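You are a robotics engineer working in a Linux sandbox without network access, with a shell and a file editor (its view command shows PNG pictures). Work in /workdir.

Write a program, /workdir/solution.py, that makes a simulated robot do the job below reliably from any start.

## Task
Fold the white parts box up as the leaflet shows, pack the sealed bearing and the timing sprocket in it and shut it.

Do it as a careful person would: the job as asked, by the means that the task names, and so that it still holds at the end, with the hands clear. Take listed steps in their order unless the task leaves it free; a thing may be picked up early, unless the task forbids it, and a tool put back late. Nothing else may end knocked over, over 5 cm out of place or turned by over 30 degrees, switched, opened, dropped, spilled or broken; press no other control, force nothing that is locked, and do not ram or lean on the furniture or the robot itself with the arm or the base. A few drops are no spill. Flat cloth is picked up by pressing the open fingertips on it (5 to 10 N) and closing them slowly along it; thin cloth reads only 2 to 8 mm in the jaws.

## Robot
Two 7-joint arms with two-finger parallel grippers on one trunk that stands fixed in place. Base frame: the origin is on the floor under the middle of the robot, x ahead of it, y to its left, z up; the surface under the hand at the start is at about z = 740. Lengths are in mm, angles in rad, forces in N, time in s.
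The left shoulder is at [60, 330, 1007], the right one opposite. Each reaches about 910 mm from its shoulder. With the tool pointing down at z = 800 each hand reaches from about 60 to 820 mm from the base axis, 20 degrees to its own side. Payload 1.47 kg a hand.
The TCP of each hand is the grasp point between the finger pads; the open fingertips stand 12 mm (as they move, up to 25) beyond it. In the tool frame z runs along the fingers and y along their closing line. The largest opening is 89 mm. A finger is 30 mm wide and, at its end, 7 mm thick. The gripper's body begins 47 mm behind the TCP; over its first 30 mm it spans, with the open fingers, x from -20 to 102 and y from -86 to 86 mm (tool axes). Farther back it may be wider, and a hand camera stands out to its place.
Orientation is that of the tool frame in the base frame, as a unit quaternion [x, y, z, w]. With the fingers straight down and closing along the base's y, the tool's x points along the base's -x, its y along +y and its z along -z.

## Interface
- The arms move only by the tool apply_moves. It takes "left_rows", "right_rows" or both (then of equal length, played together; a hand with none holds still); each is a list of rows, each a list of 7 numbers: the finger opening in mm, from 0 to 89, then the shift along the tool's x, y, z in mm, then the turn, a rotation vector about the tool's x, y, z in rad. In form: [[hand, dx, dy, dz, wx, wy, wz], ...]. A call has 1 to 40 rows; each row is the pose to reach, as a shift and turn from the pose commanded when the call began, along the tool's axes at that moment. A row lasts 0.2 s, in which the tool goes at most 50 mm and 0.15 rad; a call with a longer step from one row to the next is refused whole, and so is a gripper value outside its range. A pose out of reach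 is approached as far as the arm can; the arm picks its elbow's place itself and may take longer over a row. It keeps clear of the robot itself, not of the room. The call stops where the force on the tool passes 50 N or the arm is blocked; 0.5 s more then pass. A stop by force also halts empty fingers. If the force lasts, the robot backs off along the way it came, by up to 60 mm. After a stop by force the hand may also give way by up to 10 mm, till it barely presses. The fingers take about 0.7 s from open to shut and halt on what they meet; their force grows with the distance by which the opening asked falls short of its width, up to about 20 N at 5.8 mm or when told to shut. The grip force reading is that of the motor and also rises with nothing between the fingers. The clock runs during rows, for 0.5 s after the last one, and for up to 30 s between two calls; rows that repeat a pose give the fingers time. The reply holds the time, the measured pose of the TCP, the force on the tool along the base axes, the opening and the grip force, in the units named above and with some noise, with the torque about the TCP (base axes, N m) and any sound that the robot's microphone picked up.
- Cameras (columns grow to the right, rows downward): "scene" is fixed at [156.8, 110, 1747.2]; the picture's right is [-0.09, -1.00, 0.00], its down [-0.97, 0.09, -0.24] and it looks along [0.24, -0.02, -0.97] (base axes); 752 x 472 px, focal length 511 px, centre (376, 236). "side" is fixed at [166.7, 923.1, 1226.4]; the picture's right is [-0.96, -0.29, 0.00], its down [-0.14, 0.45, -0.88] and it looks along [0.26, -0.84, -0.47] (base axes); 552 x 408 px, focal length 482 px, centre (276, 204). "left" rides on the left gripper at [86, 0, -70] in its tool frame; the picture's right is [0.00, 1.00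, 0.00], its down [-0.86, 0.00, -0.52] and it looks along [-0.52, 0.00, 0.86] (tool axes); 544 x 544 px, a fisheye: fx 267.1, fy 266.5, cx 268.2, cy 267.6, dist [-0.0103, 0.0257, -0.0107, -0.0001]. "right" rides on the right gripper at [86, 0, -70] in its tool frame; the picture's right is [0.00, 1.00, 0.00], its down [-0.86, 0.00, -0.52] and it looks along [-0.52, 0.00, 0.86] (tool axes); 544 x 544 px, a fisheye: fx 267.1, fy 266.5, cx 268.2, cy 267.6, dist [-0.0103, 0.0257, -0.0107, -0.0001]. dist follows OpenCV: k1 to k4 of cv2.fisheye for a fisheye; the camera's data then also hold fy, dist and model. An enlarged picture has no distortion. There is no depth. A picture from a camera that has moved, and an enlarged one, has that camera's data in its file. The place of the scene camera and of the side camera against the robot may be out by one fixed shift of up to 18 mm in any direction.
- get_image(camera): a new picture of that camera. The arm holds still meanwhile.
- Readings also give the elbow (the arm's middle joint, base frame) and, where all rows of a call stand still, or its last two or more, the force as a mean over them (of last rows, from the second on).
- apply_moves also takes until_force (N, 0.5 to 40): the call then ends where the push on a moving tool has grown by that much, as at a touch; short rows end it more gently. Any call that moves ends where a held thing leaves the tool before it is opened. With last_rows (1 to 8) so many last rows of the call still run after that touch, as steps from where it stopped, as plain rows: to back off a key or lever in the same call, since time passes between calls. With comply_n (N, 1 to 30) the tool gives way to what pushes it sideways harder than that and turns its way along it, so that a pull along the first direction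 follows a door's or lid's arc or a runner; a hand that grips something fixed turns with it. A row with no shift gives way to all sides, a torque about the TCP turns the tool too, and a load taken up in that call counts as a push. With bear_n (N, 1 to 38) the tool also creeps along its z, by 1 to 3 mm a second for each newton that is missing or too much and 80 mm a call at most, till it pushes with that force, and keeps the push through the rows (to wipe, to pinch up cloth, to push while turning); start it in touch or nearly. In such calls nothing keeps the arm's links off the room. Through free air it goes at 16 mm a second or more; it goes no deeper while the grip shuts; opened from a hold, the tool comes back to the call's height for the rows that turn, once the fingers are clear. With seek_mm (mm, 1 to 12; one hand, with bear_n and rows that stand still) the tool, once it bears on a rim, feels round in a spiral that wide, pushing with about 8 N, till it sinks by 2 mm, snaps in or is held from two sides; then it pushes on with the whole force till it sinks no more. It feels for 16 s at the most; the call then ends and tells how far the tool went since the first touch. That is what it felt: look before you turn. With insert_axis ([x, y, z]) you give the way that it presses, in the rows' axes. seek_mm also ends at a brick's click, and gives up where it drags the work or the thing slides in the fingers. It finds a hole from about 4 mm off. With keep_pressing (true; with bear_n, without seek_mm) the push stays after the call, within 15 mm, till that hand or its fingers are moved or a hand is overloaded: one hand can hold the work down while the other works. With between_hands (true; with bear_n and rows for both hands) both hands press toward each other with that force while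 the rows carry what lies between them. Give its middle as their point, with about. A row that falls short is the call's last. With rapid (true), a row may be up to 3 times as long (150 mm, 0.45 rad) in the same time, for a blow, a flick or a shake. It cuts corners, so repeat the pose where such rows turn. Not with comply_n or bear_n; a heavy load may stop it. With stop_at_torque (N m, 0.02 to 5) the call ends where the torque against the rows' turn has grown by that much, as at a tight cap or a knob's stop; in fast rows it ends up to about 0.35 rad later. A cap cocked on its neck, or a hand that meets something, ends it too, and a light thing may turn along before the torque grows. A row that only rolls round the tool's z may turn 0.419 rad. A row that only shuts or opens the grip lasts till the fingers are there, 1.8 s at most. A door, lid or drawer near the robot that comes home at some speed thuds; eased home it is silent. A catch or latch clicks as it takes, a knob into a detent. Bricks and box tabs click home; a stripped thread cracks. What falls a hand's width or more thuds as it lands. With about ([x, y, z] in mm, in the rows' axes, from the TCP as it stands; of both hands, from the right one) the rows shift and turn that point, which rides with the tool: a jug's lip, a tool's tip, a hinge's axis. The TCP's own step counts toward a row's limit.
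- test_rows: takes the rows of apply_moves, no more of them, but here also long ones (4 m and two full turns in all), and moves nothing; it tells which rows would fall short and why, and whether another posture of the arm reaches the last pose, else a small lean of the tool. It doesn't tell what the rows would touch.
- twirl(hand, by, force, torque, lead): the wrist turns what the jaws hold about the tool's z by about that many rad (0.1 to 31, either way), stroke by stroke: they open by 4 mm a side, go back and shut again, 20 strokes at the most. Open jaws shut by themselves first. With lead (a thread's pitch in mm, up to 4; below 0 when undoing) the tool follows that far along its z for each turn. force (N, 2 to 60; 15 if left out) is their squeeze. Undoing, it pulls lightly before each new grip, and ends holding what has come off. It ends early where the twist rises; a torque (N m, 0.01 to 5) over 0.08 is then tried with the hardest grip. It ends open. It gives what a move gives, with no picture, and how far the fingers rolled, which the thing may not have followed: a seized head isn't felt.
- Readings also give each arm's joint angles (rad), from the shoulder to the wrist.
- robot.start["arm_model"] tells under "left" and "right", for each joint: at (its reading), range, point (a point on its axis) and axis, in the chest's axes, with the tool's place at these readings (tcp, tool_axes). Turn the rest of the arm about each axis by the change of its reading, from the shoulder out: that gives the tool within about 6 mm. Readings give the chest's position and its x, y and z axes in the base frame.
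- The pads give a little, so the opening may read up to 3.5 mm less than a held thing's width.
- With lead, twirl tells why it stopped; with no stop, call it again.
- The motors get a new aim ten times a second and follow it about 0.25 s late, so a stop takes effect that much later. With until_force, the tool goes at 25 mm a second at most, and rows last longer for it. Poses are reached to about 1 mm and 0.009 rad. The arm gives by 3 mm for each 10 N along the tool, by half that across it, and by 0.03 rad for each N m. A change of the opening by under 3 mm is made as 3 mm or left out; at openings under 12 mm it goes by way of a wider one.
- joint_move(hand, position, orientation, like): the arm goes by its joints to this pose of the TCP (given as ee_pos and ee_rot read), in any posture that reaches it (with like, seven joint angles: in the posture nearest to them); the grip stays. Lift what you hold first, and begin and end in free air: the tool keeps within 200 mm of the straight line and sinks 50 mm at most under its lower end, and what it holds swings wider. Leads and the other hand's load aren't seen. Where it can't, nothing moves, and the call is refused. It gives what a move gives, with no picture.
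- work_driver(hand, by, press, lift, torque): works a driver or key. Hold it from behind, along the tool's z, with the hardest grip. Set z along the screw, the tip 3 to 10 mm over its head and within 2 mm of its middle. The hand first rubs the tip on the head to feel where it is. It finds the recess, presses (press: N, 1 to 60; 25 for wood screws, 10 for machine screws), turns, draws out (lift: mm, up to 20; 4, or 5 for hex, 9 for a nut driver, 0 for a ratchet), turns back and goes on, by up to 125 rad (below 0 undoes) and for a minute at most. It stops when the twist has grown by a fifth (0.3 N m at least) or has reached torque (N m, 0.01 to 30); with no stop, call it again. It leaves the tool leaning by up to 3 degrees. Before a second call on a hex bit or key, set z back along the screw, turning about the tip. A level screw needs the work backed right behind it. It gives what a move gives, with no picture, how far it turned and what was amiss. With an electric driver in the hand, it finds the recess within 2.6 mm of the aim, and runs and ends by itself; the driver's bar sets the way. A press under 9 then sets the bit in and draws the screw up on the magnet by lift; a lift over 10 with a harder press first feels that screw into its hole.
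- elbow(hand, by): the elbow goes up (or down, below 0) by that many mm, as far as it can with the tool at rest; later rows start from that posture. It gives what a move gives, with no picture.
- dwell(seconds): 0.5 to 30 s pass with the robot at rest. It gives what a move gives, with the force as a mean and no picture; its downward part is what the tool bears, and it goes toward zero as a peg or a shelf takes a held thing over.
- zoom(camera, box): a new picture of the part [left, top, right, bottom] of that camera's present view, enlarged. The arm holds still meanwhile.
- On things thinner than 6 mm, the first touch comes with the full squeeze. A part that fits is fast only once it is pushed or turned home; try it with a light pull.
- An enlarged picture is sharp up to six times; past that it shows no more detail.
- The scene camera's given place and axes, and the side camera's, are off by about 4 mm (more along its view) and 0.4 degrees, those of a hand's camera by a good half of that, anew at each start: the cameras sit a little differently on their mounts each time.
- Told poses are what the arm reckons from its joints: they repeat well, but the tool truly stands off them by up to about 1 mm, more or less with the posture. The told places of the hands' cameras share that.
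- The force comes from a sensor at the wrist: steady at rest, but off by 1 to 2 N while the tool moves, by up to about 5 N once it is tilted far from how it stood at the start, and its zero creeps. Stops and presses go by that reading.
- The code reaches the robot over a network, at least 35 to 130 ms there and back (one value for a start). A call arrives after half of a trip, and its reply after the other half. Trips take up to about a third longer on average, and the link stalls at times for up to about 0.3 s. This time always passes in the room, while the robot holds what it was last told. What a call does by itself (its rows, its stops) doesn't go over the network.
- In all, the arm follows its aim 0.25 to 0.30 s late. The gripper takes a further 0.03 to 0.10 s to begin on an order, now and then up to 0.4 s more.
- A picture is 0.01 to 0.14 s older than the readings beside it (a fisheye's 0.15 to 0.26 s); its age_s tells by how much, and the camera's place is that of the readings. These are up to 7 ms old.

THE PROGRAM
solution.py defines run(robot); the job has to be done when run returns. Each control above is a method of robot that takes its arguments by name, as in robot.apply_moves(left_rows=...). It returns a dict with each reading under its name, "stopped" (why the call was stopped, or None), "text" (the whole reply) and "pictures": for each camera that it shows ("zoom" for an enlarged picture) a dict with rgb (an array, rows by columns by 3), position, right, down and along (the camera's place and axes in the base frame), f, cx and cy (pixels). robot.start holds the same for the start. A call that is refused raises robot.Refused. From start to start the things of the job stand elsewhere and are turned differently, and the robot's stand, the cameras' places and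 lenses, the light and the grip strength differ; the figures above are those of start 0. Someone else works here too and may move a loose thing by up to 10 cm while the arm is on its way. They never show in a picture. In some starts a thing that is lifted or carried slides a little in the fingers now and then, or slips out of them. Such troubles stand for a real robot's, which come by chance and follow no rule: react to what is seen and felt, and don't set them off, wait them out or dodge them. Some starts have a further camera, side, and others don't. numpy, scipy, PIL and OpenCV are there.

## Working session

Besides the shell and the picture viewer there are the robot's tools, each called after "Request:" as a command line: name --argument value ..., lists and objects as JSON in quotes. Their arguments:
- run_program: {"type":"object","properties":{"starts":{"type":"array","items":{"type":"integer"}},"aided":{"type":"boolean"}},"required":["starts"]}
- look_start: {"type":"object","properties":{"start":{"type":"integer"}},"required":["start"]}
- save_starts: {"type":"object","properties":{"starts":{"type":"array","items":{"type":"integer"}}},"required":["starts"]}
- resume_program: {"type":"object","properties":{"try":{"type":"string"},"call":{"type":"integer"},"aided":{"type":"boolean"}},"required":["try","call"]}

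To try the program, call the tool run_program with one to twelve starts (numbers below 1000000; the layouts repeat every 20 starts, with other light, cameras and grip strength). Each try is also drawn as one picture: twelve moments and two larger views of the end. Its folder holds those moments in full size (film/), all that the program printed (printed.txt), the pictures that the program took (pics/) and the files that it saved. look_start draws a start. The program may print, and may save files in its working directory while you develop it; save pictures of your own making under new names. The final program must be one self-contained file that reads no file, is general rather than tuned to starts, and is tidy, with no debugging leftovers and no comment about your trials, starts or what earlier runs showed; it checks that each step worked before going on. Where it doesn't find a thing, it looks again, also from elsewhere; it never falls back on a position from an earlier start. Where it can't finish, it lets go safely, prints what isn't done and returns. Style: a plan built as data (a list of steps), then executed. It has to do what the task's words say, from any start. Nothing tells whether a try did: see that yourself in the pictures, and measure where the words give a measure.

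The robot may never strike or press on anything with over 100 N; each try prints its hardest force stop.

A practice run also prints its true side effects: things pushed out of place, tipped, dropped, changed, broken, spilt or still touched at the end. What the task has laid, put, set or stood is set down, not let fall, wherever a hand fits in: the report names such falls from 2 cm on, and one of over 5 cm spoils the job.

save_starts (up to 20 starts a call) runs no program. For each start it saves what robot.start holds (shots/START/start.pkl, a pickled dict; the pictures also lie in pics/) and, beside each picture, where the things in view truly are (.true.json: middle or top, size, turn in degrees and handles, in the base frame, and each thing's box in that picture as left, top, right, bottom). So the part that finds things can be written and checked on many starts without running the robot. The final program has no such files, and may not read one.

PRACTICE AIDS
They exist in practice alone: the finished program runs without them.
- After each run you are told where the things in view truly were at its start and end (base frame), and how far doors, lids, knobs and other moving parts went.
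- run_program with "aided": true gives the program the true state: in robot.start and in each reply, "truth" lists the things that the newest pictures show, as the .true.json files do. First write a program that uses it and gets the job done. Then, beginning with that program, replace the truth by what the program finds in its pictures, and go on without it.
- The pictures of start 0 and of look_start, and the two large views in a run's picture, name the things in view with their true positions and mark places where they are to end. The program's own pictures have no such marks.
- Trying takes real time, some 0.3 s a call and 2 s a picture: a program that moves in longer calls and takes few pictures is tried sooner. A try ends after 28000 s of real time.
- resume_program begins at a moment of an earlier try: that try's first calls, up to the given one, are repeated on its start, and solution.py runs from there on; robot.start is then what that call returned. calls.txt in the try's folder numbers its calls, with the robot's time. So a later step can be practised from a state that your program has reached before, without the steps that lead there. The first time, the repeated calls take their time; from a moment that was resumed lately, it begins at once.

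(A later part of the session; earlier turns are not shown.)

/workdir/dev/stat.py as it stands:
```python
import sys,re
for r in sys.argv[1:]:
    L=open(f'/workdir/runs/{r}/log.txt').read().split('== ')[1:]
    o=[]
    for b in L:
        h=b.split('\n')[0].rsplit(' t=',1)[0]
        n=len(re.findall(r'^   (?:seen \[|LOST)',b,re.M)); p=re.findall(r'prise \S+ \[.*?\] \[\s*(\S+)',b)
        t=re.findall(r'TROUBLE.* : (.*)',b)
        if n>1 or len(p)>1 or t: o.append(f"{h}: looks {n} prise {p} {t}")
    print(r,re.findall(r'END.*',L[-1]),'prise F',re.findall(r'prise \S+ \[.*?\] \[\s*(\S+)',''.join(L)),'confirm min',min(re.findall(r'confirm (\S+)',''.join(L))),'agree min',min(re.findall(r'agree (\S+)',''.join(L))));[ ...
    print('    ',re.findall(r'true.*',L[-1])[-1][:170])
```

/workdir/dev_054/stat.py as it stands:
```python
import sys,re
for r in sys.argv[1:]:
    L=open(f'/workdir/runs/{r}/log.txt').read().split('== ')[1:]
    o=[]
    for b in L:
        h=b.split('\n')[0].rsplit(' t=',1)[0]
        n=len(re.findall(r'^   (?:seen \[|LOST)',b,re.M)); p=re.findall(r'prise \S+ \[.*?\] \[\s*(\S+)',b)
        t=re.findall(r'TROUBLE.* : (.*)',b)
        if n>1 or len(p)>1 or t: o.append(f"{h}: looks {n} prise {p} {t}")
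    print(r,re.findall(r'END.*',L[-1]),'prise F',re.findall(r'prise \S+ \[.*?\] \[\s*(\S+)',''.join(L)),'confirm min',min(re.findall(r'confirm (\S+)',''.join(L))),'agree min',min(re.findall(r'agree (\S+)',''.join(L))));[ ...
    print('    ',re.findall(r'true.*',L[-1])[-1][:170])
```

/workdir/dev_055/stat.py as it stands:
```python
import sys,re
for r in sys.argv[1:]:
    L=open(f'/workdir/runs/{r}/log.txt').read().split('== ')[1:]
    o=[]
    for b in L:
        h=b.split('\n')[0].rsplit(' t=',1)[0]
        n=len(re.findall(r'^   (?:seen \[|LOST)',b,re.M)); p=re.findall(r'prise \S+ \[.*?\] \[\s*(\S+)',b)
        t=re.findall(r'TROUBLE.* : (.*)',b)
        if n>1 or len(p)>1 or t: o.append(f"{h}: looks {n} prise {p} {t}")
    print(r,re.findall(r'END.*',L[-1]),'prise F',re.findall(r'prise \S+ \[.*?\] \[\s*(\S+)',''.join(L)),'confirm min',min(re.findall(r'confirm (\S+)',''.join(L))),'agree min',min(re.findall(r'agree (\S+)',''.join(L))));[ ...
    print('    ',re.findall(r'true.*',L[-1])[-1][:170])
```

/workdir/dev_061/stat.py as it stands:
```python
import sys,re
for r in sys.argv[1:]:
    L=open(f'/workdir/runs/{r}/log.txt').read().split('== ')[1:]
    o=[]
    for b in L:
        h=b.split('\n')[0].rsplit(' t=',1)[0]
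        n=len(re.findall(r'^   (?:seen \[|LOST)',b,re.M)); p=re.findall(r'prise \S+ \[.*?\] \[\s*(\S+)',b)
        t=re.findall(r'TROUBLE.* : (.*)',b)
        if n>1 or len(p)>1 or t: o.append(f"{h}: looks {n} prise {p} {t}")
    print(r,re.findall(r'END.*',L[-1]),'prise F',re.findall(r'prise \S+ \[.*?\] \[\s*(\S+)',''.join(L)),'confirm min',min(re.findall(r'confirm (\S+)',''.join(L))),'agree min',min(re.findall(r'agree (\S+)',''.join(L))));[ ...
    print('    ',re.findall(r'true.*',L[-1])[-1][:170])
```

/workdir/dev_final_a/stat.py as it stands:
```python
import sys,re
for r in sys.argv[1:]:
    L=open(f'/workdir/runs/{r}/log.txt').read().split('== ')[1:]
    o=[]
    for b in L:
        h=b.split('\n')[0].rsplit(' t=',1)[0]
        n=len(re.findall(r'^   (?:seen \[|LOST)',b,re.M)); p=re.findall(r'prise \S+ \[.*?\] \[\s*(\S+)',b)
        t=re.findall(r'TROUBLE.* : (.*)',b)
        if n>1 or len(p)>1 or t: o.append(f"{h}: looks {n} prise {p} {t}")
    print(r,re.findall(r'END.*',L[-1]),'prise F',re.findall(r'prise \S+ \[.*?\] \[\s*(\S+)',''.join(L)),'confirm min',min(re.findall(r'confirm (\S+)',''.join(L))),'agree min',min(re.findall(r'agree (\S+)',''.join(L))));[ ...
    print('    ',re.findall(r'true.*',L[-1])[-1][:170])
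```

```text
truly, parts that move: white parts box left side turns from 90 (shut) to 0 (open) degrees: 0 at the start, 0 to 145.1 on the way, 89.4 at the end; white parts box left back ear turns from 90 (shut) to 0 (open) degrees: 0 at the start, -24.9 to 171.7 on the way, 89.4 at the end; white parts box back wall turns from 90 (shut) to 0 (open) degrees: -0 at the start, -0.1 to 89.6 on the way, 87.6 at the end; white parts box left front ear turns from 90 (shut) to 0 (open) degrees: -0 at the start, -24.9 to 169 on the way, 89.6 at the end; white parts box front wall turns from 90 (shut) to 0 (open) degrees: -0 at the start, -0 to 90.8 on the way, 89.4 at the end; white parts box right side turns from 90 (shut) to 0 (open) degrees: 0 at the start, 0 to 143.2 on the way, 89.4 at the end; white parts box left lid wing turns from 90 (shut) to 0 (open) degrees: 0 at the start, 0 to 170.4 on the way, 96.3 at the end; white parts box wall top turns from 90 (shut) to 0 (open) degrees: -0 at the start, -0 to 96.8 on the way, 89.5 at the end
The box is folded, packed and shut.

start 87: the program ran to its end; ended at 1116 s after 574 calls; force stops 0; side effects: none; picture: runs/074_start87/film.png
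truly, at the start (base frame, mm): white parts box middle [490.0, 57.0, 741.0], turned 2.0 degrees; sealed bearing middle [323.0, -253.0, 749.0], turned -153.0 degrees; white parts box inside top [489.0, 59.0, 743.0], turned 2.0 degrees; timing sprocket middle [423.0, -282.0, 750.0], turned 103.0 degrees; white parts box back wall middle [486.0, 174.0, 741.0], turned to -0.0 degrees (shut 90.0, open 0.0); white parts box left back ear middle [375.0, 171.0, 741.0], turned to 0.0 degrees (shut 90.0, open 0.0); white parts box left side middle [377.0, 54.0, 741.0], turned to 0.0 degrees (shut 90.0, open 0.0); white parts box right back ear middle [598.0, 177.0, 741.0], turned to 0.0 degrees (shut 90.0, open 0.0); white parts box lid middle [484.0, 286.0, 741.0], turned to 0.0 degrees (shut 90.0, open 0.0); white parts box left lid wing middle [381.0, 287.0, 741.0], turned to 0.0 degrees (shut 90.0, open 0.0); white parts box right side middle [602.0, 60.0, 741.0], turned to 0.0 degrees (shut 90.0, open 0.0); white parts box inner wall middle [494.0, -118.0, 741.0], turned to 0.0 degrees (shut 90.0, open 0.0); white parts box front wall middle [493.0, -60.0, 741.0], turned to -0.0 degrees (shut 90.0, open 0.0); white parts box left front ear middle [381.0, -63.0, 741.0], turned to -0.0 degrees (shut 90.0, open 0.0); white parts box wall top middle [493.0, -89.0, 741.0], turned to -0.0 degrees (shut 90.0, open 0.0); white parts box right lid wing middle [585.0, 292.0, 741.0], turned to 0.0 degrees (shut 90.0, open 0.0)
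truly, at the end (base frame, mm): white parts box middle [453.0, -94.0, 741.0], turned 0.0 degrees; sealed bearing middle [417.0, -95.0, 752.0], turned -74.0 degrees; white parts box inside top [453.0, -92.0, 743.0], turned 0.0 degrees; timing sprocket middle [485.0, -95.0, 753.0], turned 117.0 degrees; white parts box wall top middle [453.0, -182.0, 793.0], turned to 89.0 degrees (shut 90.0, open 0.0); white parts box left front ear middle [395.0, -182.0, 767.0], turned to 89.6 degrees (shut 90.0, open 0.0); white parts box lid flap middle [453.0, -174.0, 769.0], turned to 86.7 degrees (shut 90.0, open 0.0); white parts box front wall middle [453.0, -186.0, 767.0], turned to 89.4 degrees (shut 90.0, open 0.0); white parts box inner wall middle [453.0, -179.0, 767.0], turned to 90.2 degrees (shut 90.0, open 0.0); white parts box lid middle [453.0, -87.0, 791.0], turned to 93.0 degrees (shut 90.0, open 0.0); white parts box left lid wing middle [373.0, -90.0, 772.0], turned to 96.3 degrees (shut 90.0, open 0.0); white parts box left side middle [366.0, -94.0, 767.0], turned to 89.4 degrees (shut 90.0, open 0.0); white parts box right front ear middle [510.0, -182.0, 767.0], turned to 89.6 degrees (shut 90.0, open 0.0); white parts box right lid wing middle [532.0, -90.0, 772.0], turned to 97.8 degrees (shut 90.0, open 0.0); white parts box right side middle [540.0, -94.0, 767.0], turned to 89.4 degrees (shut 90.0, open 0.0); white parts box left back ear middle [395.0, -5.0, 767.0], turned to 89.4 degrees (shut 90.0, open 0.0)
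truly, parts that move: white parts box back wall turns from 90 (shut) to 0 (open) degrees: -0 at the start, -0.1 to 90.5 on the way, 87.6 at the end; white parts box left back ear turns from 90 (shut) to 0 (open) degrees: 0 at the start, -27.8 to 171.6 on the way, 89.4 at the end; white parts box left side turns from 90 (shut) to 0 (open) degrees: 0 at the start, 0 to 146.2 on the way, 89.4 at the end; white parts box right back ear turns from 90 (shut) to 0 (open) degrees: 0 at the start, -18.6 to 171.2 on the way, 89.5 at the end; white parts box lid turns from 90 (shut) to 0 (open) degrees: 0 at the start, -1.7 to 93 on the way, 93 at the end; white parts box left lid wing turns from 90 (shut) to 0 (open) degrees: 0 at the start, 0 to 169.8 on the way, 96.3 at the end; white parts box right side turns from 90 (shut) to 0 (open) degrees: 0 at the start, 0 to 142.9 on the way, 89.4 at the end; white parts box inner wall turns from 90 (shut) to 0 (open) degrees: 0 at the start, 0 to 109.5 on the way, 90.2 at the end
The box is folded, packed and shut.

start 88: the program ran to its end; ended at 1155 s after 624 calls; force stops 0; side effects: none; picture: runs/074_start88/film.png
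truly, at the start (base frame, mm): white parts box middle [466.0, 94.0, 741.0], turned 30.0 degrees; sealed bearing middle [449.0, -127.0, 749.0], turned -120.0 degrees; white parts box inside top [466.0, 96.0, 743.0], turned 30.0 degrees; timing sprocket middle [681.0, -139.0, 750.0], turned 62.0 degrees; white parts box right side middle [563.0, 151.0, 741.0], turned to -0.0 degrees (shut 90.0, open 0.0); white parts box right back ear middle [504.0, 252.0, 741.0], turned to 0.0 degrees (shut 90.0, open 0.0); white parts box back wall middle [407.0, 196.0, 741.0], turned to -0.0 degrees (shut 90.0, open 0.0); white parts box right front ear middle [622.0, 50.0, 741.0], turned to -0.0 degrees (shut 90.0, open 0.0); white parts box right lid wing middle [437.0, 347.0, 741.0], turned to 0.0 degrees (shut 90.0, open 0.0); white parts box front wall middle [526.0, -7.0, 741.0], turned to -0.0 degrees (shut 90.0, open 0.0); white parts box left front ear middle [429.0, -64.0, 741.0], turned to -0.0 degrees (shut 90.0, open 0.0); leaflet middle [807.0, 268.0, 873.0], turned -81.0 degrees; white parts box lid middle [350.0, 292.0, 741.0], turned to 0.0 degrees (shut 90.0, open 0.0); white parts box wall top middle [540.0, -32.0, 741.0], turned to -0.0 degrees (shut 90.0, open 0.0); white parts box left side middle [370.0, 38.0, 741.0], turned to 0.0 degrees (shut 90.0, open 0.0); white parts box left back ear middle [311.0, 138.0, 741.0], turned to 0.0 degrees (shut 90.0, open 0.0)
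truly, at the end (base frame, mm): white parts box middle [482.0, -94.0, 741.0], turned 1.0 degrees; sealed bearing middle [449.0, -94.0, 752.0], turned -49.0 degrees; white parts box inside top [482.0, -92.0, 743.0], turned 1.0 degrees; timing sprocket middle [517.0, -93.0, 753.0], turned 111.0 degrees; white parts box wall top middle [483.0, -182.0, 793.0], turned to 90.3 degrees (shut 90.0, open 0.0); white parts box left front ear middle [425.0, -183.0, 767.0], turned to 89.6 degrees (shut 90.0, open 0.0); white parts box lid flap middle [482.0, -174.0, 770.0], turned to 86.8 degrees (shut 90.0, open 0.0); white parts box front wall middle [483.0, -186.0, 767.0], turned to 89.4 degrees (shut 90.0, open 0.0); white parts box inner wall middle [482.0, -178.0, 767.0], turned to 88.9 degrees (shut 90.0, open 0.0); white parts box lid middle [482.0, -87.0, 792.0], turned to 93.0 degrees (shut 90.0, open 0.0); white parts box left lid wing middle [402.0, -91.0, 772.0], turned to 96.0 degrees (shut 90.0, open 0.0); white parts box left side middle [395.0, -95.0, 767.0], turned to 89.5 degrees (shut 90.0, open 0.0); white parts box right front ear middle [540.0, -182.0, 767.0], turned to 89.6 degrees (shut 90.0, open 0.0); white parts box right lid wing middle [561.0, -89.0, 772.0], turned to 97.5 degrees (shut 90.0, open 0.0); white parts box right side middle [568.0, -93.0, 767.0], turned to 89.4 degrees (shut 90.0, open 0.0); white parts box left back ear middle [423.0, -6.0, 767.0], turned to 89.4 degrees (shut 90.0, open 0.0)
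truly, parts that move: white parts box right side turns from 90 (shut) to 0 (open) degrees: -0 at the start, -0 to 143.3 on the way, 89.4 at the end; white parts box right back ear turns from 90 (shut) to 0 (open) degrees: 0 at the start, -19.8 to 171.6 on the way, 89.4 at the end; white parts box back wall turns from 90 (shut) to 0 (open) degrees: -0 at the start, -0.1 to 90.2 on the way, 87.6 at the end; white parts box right front ear turns from 90 (shut) to 0 (open) degrees: -0 at the start, -19.8 to 169.5 on the way, 89.6 at the end; white parts box right lid wing turns from 90 (shut) to 0 (open) degrees: 0 at the start, 0 to 172 on the way, 97.5 at the end; white parts box front wall turns from 90 (shut) to 0 (open) degrees: -0 at the start, -0 to 90.8 on the way, 89.4 at the end; white parts box left front ear turns from 90 (shut) to 0 (open) degrees: -0 at the start, -23.4 to 171 on the way, 89.6 at the end; white parts box lid turns from 90 (shut) to 0 (open) degrees: 0 at the start, -1.8 to 93 on the way, 93 at the end
The box is folded, packed and shut.
```

```bash
cd /workdir/dev; python3 stat.py $(cd ../runs; ls -d 074_*); ls ../runs/074_start80 ../runs/074_start80/film | head -40
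```

```text
074_start73 ['END t= 1177.3'] prise F ['9.4', '9.4', '5.2', '8.1', '9.8', '10.1', '5.3'] confirm min 0.54 agree min 0.94
     true [511.3 -93.4  -0.7] S-=89 S+=89 Ef-=90 Ef+=90 Eb-=90 Eb+?88 F=89 T=90 I=89 B?88 L=93 W-=98 W+=98 P=86 b[-36.3  -0.1  12. ] s[37.7 -0.2 13. ] tilt 0
074_start76 ['END t= 1230.9'] prise F ['11.1', '9.5', '3.3', '6.7', '5.8', '9.9', '5.3'] confirm min 0.51 agree min 0.92
     shut the lid: looks 2 prise [] ['the box has been moved']
     true [482.8 -90.6   0.4] S-=89 S+=89 Ef-=90 Ef+=90 Eb-=90 Eb+?90 F=89 T=89 I=90 B?88 L=93 W-=97 W+=98 P=86 b[-33.8  -0.1  12. ] s[34.2 -0.6 13. ] tilt 0
074_start78 ['END t= 1245.8'] prise F ['-0.6', '9.8', '9.3', '5.1', '7.9', '7.8', '9.6', '11.6'] confirm min 0.63 agree min 0.88
     fold the near side: looks 1 prise ['-0.6', '9.8'] []
     fold the far side: looks 2 prise ['9.3'] []
     true [481.2 -93.9   0. ] S-=89 S+=89 Ef-=90 Ef+=90 Eb-=90 Eb+?89 F=89 T=88 I=91 B?88 L=93 W-=95 W+=98 P=87 b[-34.2  -2.1  12. ] s[32.8 -2.1 13. ] tilt 0
074_start80 ['END t= 767.0'] prise F ['9.7', '9.7', '5.7'] confirm min 0.90 agree min 0.89
     roll the inner wall down till its tabs click: looks 3 prise [] ['a move was cut short (stopped in row 6 (left hand): the force on the tool passed its limit at 52 N (the readings are from after the stop); the commanded pose is now the measured one)', 'a move was cut short (stopped in row 8 (right hand): the held thing left the tool; the commanded pose is now the measured one)', 'a move was cut short (stopped in row 4 (right hand): the force on the tool passed its limit at 54 N (the readings are from after the stop); the commanded pose is now the measured one)']
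     true [357.8 -69.    1.9] S-=85 S+=84 Ef-=88 Ef+=90 Eb-=89 Eb+=87 F=33 T=-4 I=87 B=20 L=2 W+?1 P=2 b[ 160.4 -205.5    9. ] s[ -94.6 -110.9   10. ] tilt 44
074_start81 ['END t= 1296.8'] prise F ['11.8', '9.8', '4.5', '7.9', '8.4', '10.5', '6.'] confirm min 0.68 agree min 0.88
     slide the blank to a free place: looks 2 prise [] []
     pack the bearing: looks 3 prise [] ['a move was cut short (stopped in row 8 (right hand): the held thing left the tool; the commanded pose is now the measured one)', 'a move was cut short (stopped in row 10 (right hand): the held thing left the tool; the commanded pose is now the measured one)']
     true [398.8 -91.4   0.4] S-=89 S+=89 Ef-=90 Ef+=90 Eb-=90 Eb+?88 F=89 T=88 I=91 B?88 L=93 W-=97 W+=98 P=87 b[-34.8  -0.4  12. ] s[33.2 -0.9 13. ] tilt 0
074_start82 ['END t= 746.1'] prise F ['0.', '0.1', '0.4', '-0.2', '0.3', '-0.1', '0.4', '0.2', '0.', '0.2', '-0.2', '-0.3', '-0.5'] confirm min 0.90 agree min 0.98
     fold the near side: looks 5 prise ['0.', '0.1', '0.4', '-0.2', '0.3', '-0.1', '0.4', '0.2', '0.', '0.2', '-0.2', '-0.3', '-0.5'] ["the card's edge slid off the finger", "the card's edge slid off the finger", "the card's edge is not where it was seen", "the card's edge slid off the finger", "the card's edge slid off the finger"]
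     true [512.6  -3.2   2.9] S-=1 S+?1 b[ 127.9 -309.7    9. ] s[  27.  -324.6   10. ] tilt 0
074_start83 ['END t= 1245.1'] prise F ['0.1', '10.2', '9.7', '5.1', '8.3', '8.', '11.', '11.'] confirm min 0.55 agree min 0.92
     fold the near side: looks 1 prise ['0.1', '10.2'] []
     fold the far side: looks 2 prise ['9.7'] []
     pack the sprocket: looks 2 prise [] ['a move was cut short (stopped in row 7 (right hand): the held thing left the tool; the commanded pose is now the measured one)']
     true [451.2 -94.9   0.7] S-=89 S+=89 Ef-=90 Ef+=90 Eb-=90 Eb+?89 F=89 T=89 I=90 B?88 L=93 W-=96 W+=98 P=87 b[-34.2   0.3  12. ] s[34.8  0.5 13. ] tilt 0
074_start84 ['END t= 1133.2'] prise F ['9.8', '10.4', '4.3', '6.9', '7.', '11.1', '10.9'] confirm min 0.66 agree min 0.90
     roll the inner wall down till its tabs click: looks 2 prise [] []
     true [450.7 -94.4   0.7] S-=89 S+=89 Ef-=90 Ef+=90 Eb-=90 Eb+?88 F=89 T=88 I=91 B?88 L=93 W-=96 W+=97 P=87 b[-35.7  -0.2  12. ] s[33.3 -0.  13. ] tilt 0
074_start85 ['END t= 1193.2'] prise F ['10.6', '10.1', '4.4', '7.2', '8.1', '9.6', '4.9'] confirm min 0.64 agree min 0.91
     slide the blank to a free place: looks 2 prise [] []
     true [451.5 -94.1   0.7] S-=89 S+=89 Ef-=90 Ef+=90 Eb-=90 Eb+?88 F=89 T=88 I=92 B?88 L=93 W-=98 W+=98 P=86 b[-34.5  -0.5  12. ] s[33.5 -1.3 13. ] tilt 0
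074_start86 ['END t= 1177.8'] prise F ['9.8', '9.8', '4.2', '7.3', '8.', '10.6', '9.8'] confirm min 0.72 agree min 0.93
     slide the blank to a free place: looks 2 prise [] []
     true [450.8 -94.9   0. ] S-=89 S+=89 Ef-=90 Ef+=90 Eb-=89 Eb+?87 F=89 T=90 I=90 B?88 L=93 W-=96 W+=97 P=87 b[-35.8  -0.1  12. ] s[33.2 -0.1 13. ] tilt 0
074_start87 ['END t= 1116.3'] prise F ['9.6', '9.6', '5.', '6.', '7.4', '10.4', '9.9'] confirm min 0.57 agree min 0.90
     true [452.8 -93.9   0. ] S-=89 S+=89 Ef-=90 Ef+=90 Eb-=89 Eb+?85 F=89 T=89 I=90 B?88 L=93 W-=96 W+=98 P=87 b[-35.8  -1.1  12. ] s[32.2 -1.1 13. ] tilt 0
074_start88 ['END t= 1155.4'] prise F ['9.1', '10.', '4.7', '7.4', '9.7', '10.', '11.5'] confirm min 0.58 agree min 0.86
     fold the far side: looks 2 prise ['10.'] []
     true [481.7 -93.9   0.7] S-=90 S+=89 Ef-=90 Ef+=90 Eb-=89 Eb+?88 F=89 T=90 I=89 B?88 L=93 W-=96 W+=98 P=87 b[-32.7   0.3  12. ] s[35.3  0.5 13. ] tilt 0
../runs/074_start80:
calls.txt
film
film.png
last.pkl
log.txt
looks.pkl
pics
printed.txt
solution.py
state.pkl

../runs/074_start80/film:
00_0s.png
01_36s.png
02_59s.png
03_93s.png
04_120s.png
05_172s.png
06_222s.png
07_311s.png
08_394s.png
09_543s.png
10_637s.png
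11_767s.png
```

```bash
cd /workdir/dev; ./lg 074_start80 'raise the front' 'XXX' 260
```

```text
== raise the front wall t=448 call=257
 confirm 0.98 moved 0.7
 bear [-6.3 4.8 7.4]
 bear [-5.3 3.7 6.5]
 bear [-3.2 3.7 3.9]
 bench -0.5 [-0.2 2.2]
 feel 5.0 0.5 [113.3 0.6] [0.1 -0.5]
 feel 2.0 0.4 [109.8 1.1] [0.1 -0.3]
 feel -1.5 -0.2 [106.3 0. ] [0. -0.3]
 feel -3.5 0.3 [105.6 0. ] [2.9 -0.4]
 touch [105.6 0. ] [2.9 -0.4]
 seat [105.3 -0.4] [3.7 2.2]
 bear [-1.5 0.3 2.2]
 bear [-1.1 0.2 2.1]
 bear [-1.4 -1.4 0.8]
 bite [105. -0.4] [3.1 1.2]
 seat [105. -0.6] [4.2 2.6]
 bear [-2.1 1. 1.2]
 bear [-1.6 -0.3 1.5]
 bear [0.7 -0.7 0.4]
 bite [104.6 -0.6] [5.3 1.6]
 prise -3.2 [71.5 69.5] [5.7 2.3]
 over | L [-1.2 39.7 7. ] F[1. 0.1 24.3] w0 R [-0.3 -32.1 57.8] F[-0.2 -1.9 2.7] w0 |
 hook | L [-1.2 39.7 7. ] F[1. -0. 24.2] w0 R [0. -38.2 25.9] F[0.5 0.9 2.6] w0 |
 true [455. 15.1 1.8] F=50 T=36 I=32 b[61.1 -286.2 9. ] s[-194.1 -192.1 10. ] tilt 0
 seen [454.7 14.9 1.8] F=49 T=41 I=29 W+=1 agree 0.93
 VISION ERR [-0.4 -0.2 -0. ] {'T': 5}
 parts b[60.1 -286.4] s[-196.6 -193.7] []
== roll the inner wall down till its tabs click t=517 call=295
 confirm 0.91 moved 0.4
 bear [-6.2 4.6 7.4]
 bear [-6. 4.4 7.2]
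 bear [-3.2 3.1 3.9]
 roll | L [-0.2 37.8 7.1] F[2.9 -3.2 22.1] w0 R [-0.4 -144.9 60. ] F[0.1 -0.4 0.1] w62 |
 roll | L [-0.2 37.9 7.1] F[2.8 -3.1 22.1] w0 R [-0.3 -121.1 62.2] F[0.3 -0.2 0.2] w62 |
 roll | L [-0.2 38. 7.1] F[2.7 -2.9 22.4] w0 R [-0.2 -92.8 54.1] F[0.4 -0.1 0.5] w62 |
 roll | L [-0.3 38. 7.1] F[2.6 -2.9 22.4] w0 R [-0. -74.3 36.9] F[-0.4 0.1 1.6] w62 |
 roll | L [-0.3 38.1 7.1] F[2.8 -2.9 22.4] w0 R [-0.2 -72.1 28.6] F[-0.1 -0.6 3.4] w49 |
 roll | L [-0.3 38.1 7.1] F[2.4 -2.7 22.5] w0 R [0.1 -75.7 23.8] F[-0.8 -1.7 3.3] w36 |
 roll | L [-0.4 38.1 7.1] F[2.3 -2.7 22.4] w0 R [-0.1 -79.6 20.9] F[-0.8 -1.3 4.2] w27 |
 roll | L [-0.4 38.2 7.1] F[2.5 -2.8 22.5] w0 R [-0.1 -77.6 18.9] F[-0. -0.7 2.5] w30 |
 roll | L [-0.4 38.2 7.1] F[2.4 -2.6 22.6] w0 R [-0.3 -77.6 6.8] F[-0.2 2. 1. ] w34 |
 roll | L [-0.4 38.2 7.1] F[1.9 -1.2 23.2] w0 R [-0.4 -84.9 5.4] F[-0.1 -2.9 1.2] w14 |
 roll | L [-0.5 38.2 7.1] F[1.9 -1.5 23.3] w0 R [-0.4 -87.1 5.2] F[-1.5 1.9 0.3] w9 |
 roll | L [-0.5 38.2 7.1] F[1.9 -1.4 23.2] w0 R [0. -86.5 5.7] F[-1.5 1.5 -0.6] w15 |
 roll | L [-0.5 38.2 7.1] F[1.8 -1.4 23.3] w0 R [-0. -86.6 15.7] F[-0.4 2.4 -1.2] w15 |
 roll | L [-0.5 38.2 7.1] F[1.9 -1.4 23.1] w0 R [0. -87.4 15.4] F[-2. 1.3 0.3] w9 |
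 roll | L [-0.6 38.2 7.1] F[2.7 -1.6 22.3] w0 R [0.1 -87.3 15.4] F[-11.9 -5.2 25. ] w9 |
 above | L [-0.6 38.2 7.1] F[1.8 -1.5 23.3] w0 R [-0. -88.1 66.7] F[0. 0. 0.] w0 |
 bear [0.1 -1.4 1.1]
 pressed | L [-0.6 38.2 7.1] F[1.8 -1.4 23.3] w0 R [-1. -87.8 56.9] F[-0.1 1.4 6.9] w0 |
 bear [-2.3 -2.2 8.3]
 bear [-1.8 -0.7 4.1]
 bear [-2. -1.9 2.6]
 pressed | L [-0.7 38.2 7.1] F[1.8 -1.5 23.1] w0 R [-1.3 -88.9 54.4] F[2.1 1.8 13.4] w0 |
 bear [-2.6 -2.2 10.2]
 bear [-3.4 -1.5 5.7]
 bear [-1.7 -2.1 3.3]
 pressed | L [-0.7 38.2 7.1] F[1.7 -1.7 23.1] w0 R [-1.5 -88.9 54.1] F[1.8 2. 21.7] w0 |
 bear [-3.4 -3.1 13.3]
 bear [-5.6 -2.5 8.8]
 bear [-3.9 -3. 6.4]
 pressed | L [-0.8 38.2 7.1] F[1.7 -1.6 23. ] w0 R [-1.5 -89.2 53.9] F[4. 2.9 27.6] w0 |
 true [453.4 16.1 2.2] F=47 T=36 I=69 b[60.5 -287.7 9. ] s[-193.9 -191.7 10. ] tilt 0
 seen [453.1 15.7 1.9] F=46 T=44 I=54 W+=1 agree 0.89
 VISION ERR [-0.2 -0.4 -0.3] {'T': 8, 'I': -15}
 parts b[61. -287.1] s[-194.9 -194.3] []
 confirm 0.91 moved 0.6
 bear [-5.8 4.1 8.1]
 bear [-3.7 3.6 3.6]
 roll | L [-1. 38.5 7.3] F[3.3 -3.5 22.5] w0 R [-0.5 -145.1 59.2] F[-0. -0.5 0. ] w62 |
 roll | L [-1.1 38.5 7.3] F[3.2 -3.6 22.6] w0 R [-0.3 -121. 62.2] F[-0. -0.4 -0.2] w62 |
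 roll | L [-1.2 38.6 7.3] F[3.1 -3.3 22.8] w0 R [-0.5 -92.3 53.8] F[0.1 -0.6 -0.4] w62 |
 roll | L [-1.3 38.7 7.3] F[2.9 -3. 22.9] w0 R [-0.3 -74.5 37. ] F[0.7 -2.4 -0.4] w62 |
 roll | L [-1.3 38.9 7.3] F[2.9 -2.6 22.9] w0 R [0.1 -75. 27.9] F[-2.6 -7.1 3.8] w51 |
 roll | L [-1.3 39. 7.1] F[2.9 -2.6 22.8] w0 R [0.4 -76.1 24.3] F[-1.6 -2.6 4.2] w47 |
 roll | L [-1.4 39. 7.1] F[2.7 -2.7 23. ] w0 R [0.1 -75.4 22.7] F[-0.9 3.1 5.1] w46 |
 roll | L [-1.5 39.2 7.1] F[2.3 -2.2 23.4] w0 R [0.3 -77.7 19.2] F[-1. -2.7 2.8] w47 |
 roll | L [-1.5 39.1 7.1] F[2.4 -2.1 23.1] w0 R [-0.1 -69.6 6.2] F[-1.7 -2.6 1.2] w50 |
 roll | L [-1.5 39.9 7. ] F[2.2 -0.6 23.5] w0 R [0. -78.8 6.6] F[-2.7 -10.5 4.1] w47 |
 roll | L [-1.6 40.2 7. ] F[1.7 -0.3 24. ] w0 R [-0.6 -75.8 9.9] F[-0.5 -4.6 -3.8] w46 |
 roll | L [-1.5 40.3 7. ] F[1.6 -0.2 24.1] w0 R [0.6 -70.3 6.1] F[0.9 -1.8 0.3] w48 |
 roll | L [-1.6 40.4 7. ] F[1.7 -0.1 24. ] w0 R [0.6 -78.8 6.7] F[-1.9 -9.8 4.5] w46 |
 roll | L [-1.8 40.5 7.1] F[1.2 0.4 24.2] w0 R [-0.3 -76. 9.7] F[1.8 -4. -4.9] w46 |
 roll | L [-1.9 40.6 7.1] F[1.2 0.2 24.1] w0 R [0.2 -70.2 6.3] F[0. -2.4 0.1] w48 |
 roll | L [-1.9 40.6 7.1] F[1.1 0.7 24.3] w0 R [-0.1 -79.1 6.6] F[-3.1 -8.6 3.3] w46 |
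 roll | L [-2. 40.7 7.2] F[0.5 0.9 25. ] w0 R [-0.4 -77.4 9.2] F[2. -4.1 -5.3] w45 |
 roll | L [-2.1 40.8 7.1] F[0.8 0.6 24.6] w0 R [-0.1 -70.6 6.9] F[-0.2 -1.8 0.6] w48 |
 roll | L [-2.1 40.9 7.1] F[0.9 1.3 24.4] w0 R [-0.1 -79.5 6.5] F[-4.3 -9.2 4.8] w45 |
 roll | L [-2.1 41. 7.1] F[0.4 1.3 24.9] w0 R [-0.7 -77.3 8.8] F[0.5 -4. -5.5] w45 |
 roll | L [-2.2 41. 7.1] F[0.5 1.1 24.8] w0 R [0. -70.9 6.7] F[-1.1 -2.5 0.8] w47 |
 roll | L [-2. 41.3 7.1] F[0.6 1.5 24.7] w0 R [-0.1 -79.8 6.7] F[-3.2 -9.4 3.9] w45 |
 roll | L [-2.2 41.4 7.1] F[0.2 1.5 25.1] w0 R [0. -76.7 9.3] F[1. -3.1 -5.5] w46 |
 roll | L [-2.2 41.2 7.1] F[0.2 1.3 25. ] w0 R [-0.5 -87.8 3.8] F[-0.8 -0.8 -3.9] w46 |
 roll | L [-2.2 41.3 7.1] F[0.3 1.5 24.9] w0 R [-0.3 -87.7 3.7] F[-2.3 -1.9 -2.6] w46 |
 roll | L [-2.2 41.4 9. ] F[-1.7 2.3 29.3] w0 R [-0.3 -87.1 13. ] F[0.8 -0.3 -7.2] w46 |
 roll | L [-2.1 41.4 9. ] F[-1.4 2.2 29.3] w0 R [-0.4 -87.5 13. ] F[-1.1 0.6 -7.3] w46 |
 roll | L [-2.2 41.2 7.2] F[0.1 1.4 25.2] w0 R [-0.5 -88.1 3.8] F[0.5 -0.7 -5.4] w46 |
 MSG stopped in row 6 (left hand): the force on the tool passed its limit at 52 N (the readings are from after the stop); the commanded pose is now the measured one
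 FAIL right [-1.4 -87.6 62.4] [454.7 -71.9 802.4 -179.2 0. -0.2 40. ] [1.7 -1.1 -1.6] [1.1 0.3 -0.6 2.2 0.2 0.7 0.4]
TROUBLE roll the inner wall down till its tabs click : a move was cut short (stopped in row 6 (left hand): the force on the tool passed its limit at 52 N (the readings are from after the stop); the commanded pose is now the measured one)
 true [361.8 -60.6 0. ] F=25 T=-10 I=101 B=16 L=1 W+?1 b[163.2 -208.4 9. ] s[-94.8 -122.4 10. ] tilt 42
 LOST
 MSG stopped in row 8 (right hand): the held thing left the tool; the commanded pose is now the measured one
 FAIL left [-55.8 202. 279.6] [390.6 215.7 1019.6 36.1 -0. -0.3 0. ] [0.3 0.6 -0.5] [0.9 -0.5 -0.4 2.2 -0.2 1.4 -2. ]
 FAIL right [-74.1 -222.3 282.8] [386.5 -209. 1022.8 -41.8 6.6 -4.6 0. ] [-0.1 1.6 2.2] [1.7 -0.9 -1. 2.1 -0.5 1.6 -1.5]
TROUBLE roll the inner wall down till its tabs click : a move was cut short (stopped in row 8 (right hand): the held thing left the tool; the commanded pose is now the measured one)
 true [357.8 -69. 1.9] F=33 T=-4 I=87 B=20 L=2 W+?1 P=2 b[160.4 -205.5 9. ] s[-94.6 -110.9 10. ] tilt 44
 LOST
 MSG stopped in row 4 (right hand): the force on the tool passed its limit at 54 N (the readings are from after the stop); the commanded pose is now the measured one
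 FAIL left [-57.2 196.1 280.2] [389.4 209.8 1020.2 3.1 -0.2 0.1 0. ] [-1.7 -2.7 1.8] [0.8 -0.5 -0.4 2.2 -0.2 1.3 -2.6]
 FAIL right [-104. -234.5 278.6] [357.1 -222.2 1018.6 -9.4 24.8 -3.8 0. ] [3.4 -4.1 -3.3] [1.2 -0.3 -0.9 2. -0. 1.7 -2.6]
TROUBLE roll the inner wall down till its tabs click : a move was cut short (stopped in row 4 (right hand): the force on the tool passed its limit at 54 N (the readings are from after the stop); the commanded pose is now the measured one)
END t= 767.0
```

```bash
cd /workdir/dev; ./lg 074_start84 'raise the front' 'slide the lid' 260; ./lg 074_start85 'roll the inner' 'slide the lid' 260
```

```text
== raise the front wall t=405 call=230
 confirm 0.93 moved 0.6
 bear [-5.2 3.7 10.6]
 bear [-4.5 3.2 8.3]
 bear [-5. 4.1 6.7]
 bench 0.5 [0.5 4.5]
 feel 5.0 1.5 [112.6 1.5] [-0.3 -0.6]
 feel 2.0 1.5 [109.9 1.6] [-0. -0.3]
 feel -1.5 1.4 [105.9 1.8] [-0.1 -0.2]
 feel -3.5 1.1 [105.5 1.1] [2.7 0.3]
 touch [105.5 1.1] [2.7 0.3]
 seat [105.3 0.3] [5.2 3.2]
 bear [-0.8 -0.2 1.9]
 bear [-0. -0.5 -0.2]
 bite [104.9 0.5] [4. 2.2]
 seat [104.5 0.4] [4.1 2.5]
 bear [-1.4 1.2 1.6]
 bear [-1.2 -2.3 2.6]
 bear [0.2 0.7 -0.7]
 bite [104. 0.6] [6.7 2.7]
 prise -3.8 [69.5 69.7] [4.3 1.1]
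 over | L [-1.9 41. 7.5] F[1.1 0.7 22. ] w0 R [0. -31.2 56.6] F[-0.3 -0.6 1.5] w0 |
 hook | L [-1.9 41. 7.5] F[1.2 0.7 21.9] w0 R [0.7 -38.2 26.5] F[0.3 1.8 3.5] w0 |
 true [437.7 17.6 -0.4] F=49 T=51 I=15 b[-50.5 -294. 9. ] s[86.3 -262. 10. ] tilt 0
 seen [437.7 17. -0.5] F=49 T=41 I=27 agree 0.92
 VISION ERR [0. -0.6 -0. ] {'T': -10, 'I': 12}
 parts b[-50.8 -292.9] s[86.4 -263.4] []
== roll the inner wall down till its tabs click t=470 call=265
 confirm 0.91 moved 0.6
 bear [-2.1 -1.5 2.3] [-2. 0.5 3.1]
 bear [-1.9 -1.5 2.2] [-2. 0.3 3.1]
 bear [-0.6 -0.3 1.1] [-2.3 0.2 3.4]
 true [449.2 2.9 0. ] F=49 T=51 I=15 b[-64.2 -278.9 9. ] s[72.8 -247.9 10. ] tilt 0
 seen [448.9 2.3 -0.1] F=49 T=41 I=27 agree 0.90
 VISION ERR [-0.4 -0.6 -0.1] {'T': -10, 'I': 12}
 parts b[-63.5 -277.7] s[74. -248.9] []
 confirm 0.92 moved 0.6
 bear [-4.3 2.7 10.8]
 bear [-4.5 2.8 5.6]
 bear [-3.6 3.5 5.2]
 roll | L [-1.1 39.4 7.4] F[3.4 -3.3 20.9] w0 R [-0.1 -144.4 59.3] F[0.1 -0.1 0.3] w62 |
 roll | L [-1.2 39.4 7.4] F[3.4 -3.2 21.2] w0 R [-0. -120.7 61.8] F[-0.2 -0.3 -0.1] w62 |
 roll | L [-1.3 39.5 7.4] F[3.2 -3. 21.1] w0 R [0. -92.2 53.6] F[0.3 -0.5 1. ] w62 |
 roll | L [-1.3 39.6 7.4] F[3.2 -3. 21.2] w0 R [0.3 -74.2 36.5] F[0.2 -0.8 1.2] w62 |
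 roll | L [-1.3 39.7 7.4] F[3.1 -2.9 21.3] w0 R [0.6 -72.2 28.8] F[-0.8 -1.1 3.6] w48 |
 roll | L [-1.3 39.7 7.4] F[3.2 -2.9 21.2] w0 R [0.8 -74.8 24.1] F[-0.6 -0. 2.8] w37 |
 roll | L [-1.4 39.7 7.4] F[2.9 -2.7 21.4] w0 R [0.8 -78.5 20.9] F[0.9 -0.6 2.9] w27 |
 roll | L [-1.4 39.7 7.4] F[2.7 -2.5 21.7] w0 R [-0. -77.1 18.4] F[-0.7 1.1 1.4] w30 |
 roll | L [-1.4 39.7 7.4] F[2.3 -2.2 21.8] w0 R [0.1 -77.2 6.4] F[1.3 1.6 0.3] w34 |
 roll | L [-1.5 40.2 7.4] F[2.1 -1.7 22. ] w0 R [0.1 -83.7 6.2] F[-0.1 -1.8 2.9] w14 |
 roll | L [-1.5 40.1 7.4] F[2.1 -1.6 22. ] w0 R [0.2 -86.5 5.9] F[-1.3 1.6 2.4] w9 |
 roll | L [-1.5 40.2 7.4] F[2.2 -1.6 22.1] w0 R [0.9 -87. 5.3] F[0.6 -0.3 -0.5] w14 |
 roll | L [-1.5 40.2 7.4] F[2.1 -1.4 22.3] w0 R [-0.1 -86.5 14.8] F[0.2 0. -0.3] w14 |
 roll | L [-1.6 40.2 7.4] F[2.1 -1.6 22.1] w0 R [-0.2 -86.3 14.7] F[-0.9 2.5 -0.3] w9 |
 roll | L [-1.6 40.1 7.4] F[2.8 -1.8 21.1] w0 R [-0.1 -86.2 14.5] F[-11. -4.2 25.1] w9 |
 above | L [-1.6 40.2 7.4] F[2.1 -1.6 22.3] w0 R [0.3 -88. 66.1] F[0. 0. 0.] w0 |
 MSG heard: click, click
 bear [1.2 1. 3.9]
 bear [0. -0.2 1.3]
 pressed | L [-1.7 40.3 7.4] F[2.2 -1.6 22.3] w0 R [-1.6 -89.1 55.2] F[-0. 0.2 6.7] w0 |
 bear [0.8 0.4 7.1]
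 bear [-1.4 -1.5 2.9]
 bear [-2.3 -0.5 2.8]
 pressed | L [-1.7 40.3 7.4] F[2.3 -1.5 22.5] w0 R [-1.7 -89.1 55. ] F[2.3 0.5 13.2] w0 |
 bear [-0.2 -1. 9.6]
 bear [-4.2 -2.1 8. ]
 bear [-2.4 -2.8 5.7]
 pressed | L [-1.8 40.3 7.4] F[1.9 -1.5 22.3] w0 R [-1.8 -88.9 54.3] F[2.4 2.8 19.3] w0 |
 bear [-2.5 -2.9 14.6]
 bear [-4.3 -3. 8.2]
 bear [-2.9 -2.3 5.6]
 pressed | L [-1.8 40.2 7.4] F[2.1 -1.6 22. ] w0 R [-1.9 -89.1 53.8] F[2.9 2.3 28.4] w0 |
 true [446.2 4.9 0. ] F=89 T=88 I=91 b[-61.2 -280.9 9. ] s[75.8 -249.9 10. ] tilt 0
 seen [446.1 4.4 0. ] F=83 T=82 I=82 agree 0.94
 VISION ERR [-0.2 -0.4 0. ] {'F': -6, 'T': -7, 'I': -8}
 parts b[-61.3 -279.7] s[75.6 -251.4] []
== slide the lid within easy reach t=576 call=335
== roll the inner wall down till its tabs click t=543 call=311
 confirm 0.89 moved 1.1
 bear [-3.4 2.5 11.9]
 bear [-4.7 4.1 6.7]
 bear [-4. 3.9 4.5]
 roll | L [-2.1 38.7 7. ] F[3.9 -3.6 21.8] w0 R [0. -144.4 59.5] F[-0. -0.3 -0.2] w62 |
 roll | L [-2.1 38.8 7. ] F[2.5 -2.4 22.5] w0 R [0.3 -120.9 62.2] F[-0.4 -0.4 -0.1] w62 |
 roll | L [-2.1 38.8 7. ] F[2.5 -2.3 22.6] w0 R [0.4 -92.2 54.3] F[0.4 -0.8 0.2] w62 |
 roll | L [-2. 38.8 7.2] F[2.5 -2.3 22.9] w0 R [0.1 -73.9 36.7] F[0.9 -0.7 1.4] w62 |
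 roll | L [-2. 38.9 7.2] F[2.4 -2.5 22.7] w0 R [-0.3 -71.9 27.7] F[-0.9 -0.1 2.7] w50 |
 MSG stopped in row 4 (right hand): the held thing left the tool; the commanded pose is now the measured one
 FAIL right [-0.5 -74. 24.6] [442.3 -66.5 764.6 -179.5 0.2 -22.8 38.2] [0.5 0.3 1.3] [1. 0.3 -0.5 2.4 1. 0.6 -0.4]
 roll | L [-2. 38.8 7.7] F[-0.1 -0.2 1.8] w0 R [0.2 -74.8 23.5] F[0.2 1.3 2.5] w37 |
 roll | L [-2.2 38.7 7.7] F[0.1 -1.1 2.1] w0 R [0.3 -79.1 19. ] F[-0.1 0.9 1.2] w29 |
 roll | L [-2. 39.2 7.7] F[0.3 1.1 2.3] w0 R [0.6 -78.2 18.2] F[-1.9 -1.3 2.4] w29 |
 roll | L [-2.3 38.8 7.6] F[-0.4 0. 2.3] w0 R [0.3 -78.8 5.5] F[0.1 -1.6 0.4] w30 |
 roll | L [-2.1 38.8 7.7] F[-0. -0.7 1.7] w0 R [1.2 -82.4 6.7] F[-0.9 -1.6 2.4] w20 |
 roll | L [-2. 38.7 8.4] F[-0.8 0.4 4. ] w0 R [0.8 -83.1 11.2] F[-0. -1.9 -1.3] w18 |
 roll | L [-2.1 38.7 7.6] F[-0.2 0.3 1.9] w0 R [1. -84. 6.7] F[-0.6 -1.4 2.5] w21 |
 roll | L [-1.6 37.9 9.3] F[-1. -1.2 4.9] w0 R [1. -87. 6.6] F[-0.7 2. 4.6] w14 |
 roll | L [-2.2 39. 7.5] F[-0.5 0.7 1.4] w0 R [1. -89.4 6.2] F[-1.6 -3.1 5.3] w9 |
 roll | L [-2.2 38.9 7.5] F[-0.3 0.5 1.5] w0 R [0.9 -87.5 4.5] F[0.2 -1. 0. ] w14 |
 roll | L [-2.2 39.1 7.4] F[-0.5 0.7 1.9] w0 R [-0.3 -87.5 14.2] F[-0.9 -1. -0.6] w14 |
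 roll | L [-2.2 38.7 7.5] F[-0.1 -0.5 2. ] w0 R [0.5 -87.1 14. ] F[-0.5 0.6 -0.1] w9 |
 roll | L [-2.4 38.8 7.5] F[0.8 -0. 1.2] w0 R [0.7 -87. 13.8] F[-8.9 -4.3 23.1] w9 |
 above | L [-2.1 39. 7.5] F[-0.2 -0.1 1.6] w0 R [0.4 -88.2 65.6] F[0. 0. 0.] w0 |
 MSG heard: click, click
 bear [0. 0.1 3.5]
 bear [0.8 0. 1.4]
 pressed | L [-2.2 38.9 7.5] F[0.1 0.3 1.4] w0 R [-0.9 -89.1 55. ] F[-0.8 0. 6.6] w0 |
 bear [-1.4 -1.3 6.8]
 bear [-0.7 -1.1 2.9]
 bear [-2. -0.6 2.9]
 pressed | L [-2.2 38.9 7.5] F[0.3 0.1 1.4] w0 R [-0.9 -89.1 54.8] F[2. 0.6 13.1] w0 |
 bear [-2.4 -1.4 10.7]
 bear [-3.3 -3.1 8.2]
 bear [-3.7 -1.7 5.7]
 pressed | L [-2.2 38.8 7.5] F[0.1 -0.3 1.5] w0 R [-1.1 -89. 54.3] F[3.7 1.7 19.3] w0 |
 bear [-3.8 -4. 15.2]
 bear [-4.9 -2.1 9.9]
 bear [-3.8 -3.5 7.9]
 pressed | L [-2.3 38.8 7.5] F[0.3 -0.6 1.4] w0 R [-1. -89. 53.9] F[3.8 3.5 26.1] w0 |
 true [442.5 8.4 0. ] F=89 T=88 I=91 b[-59.5 -283.4 9. ] s[196.5 -176.4 10. ] tilt 0
 seen [442.3 7.3 0.3] F=89 T=82 I=82 W-=1 agree 0.98
 VISION ERR [-0.2 -1.1 0.3] {'T': -6, 'I': -9}
 parts b[-60. -283.2] s[196.8 -176.3] []
== slide the lid within easy reach t=630 call=366
```

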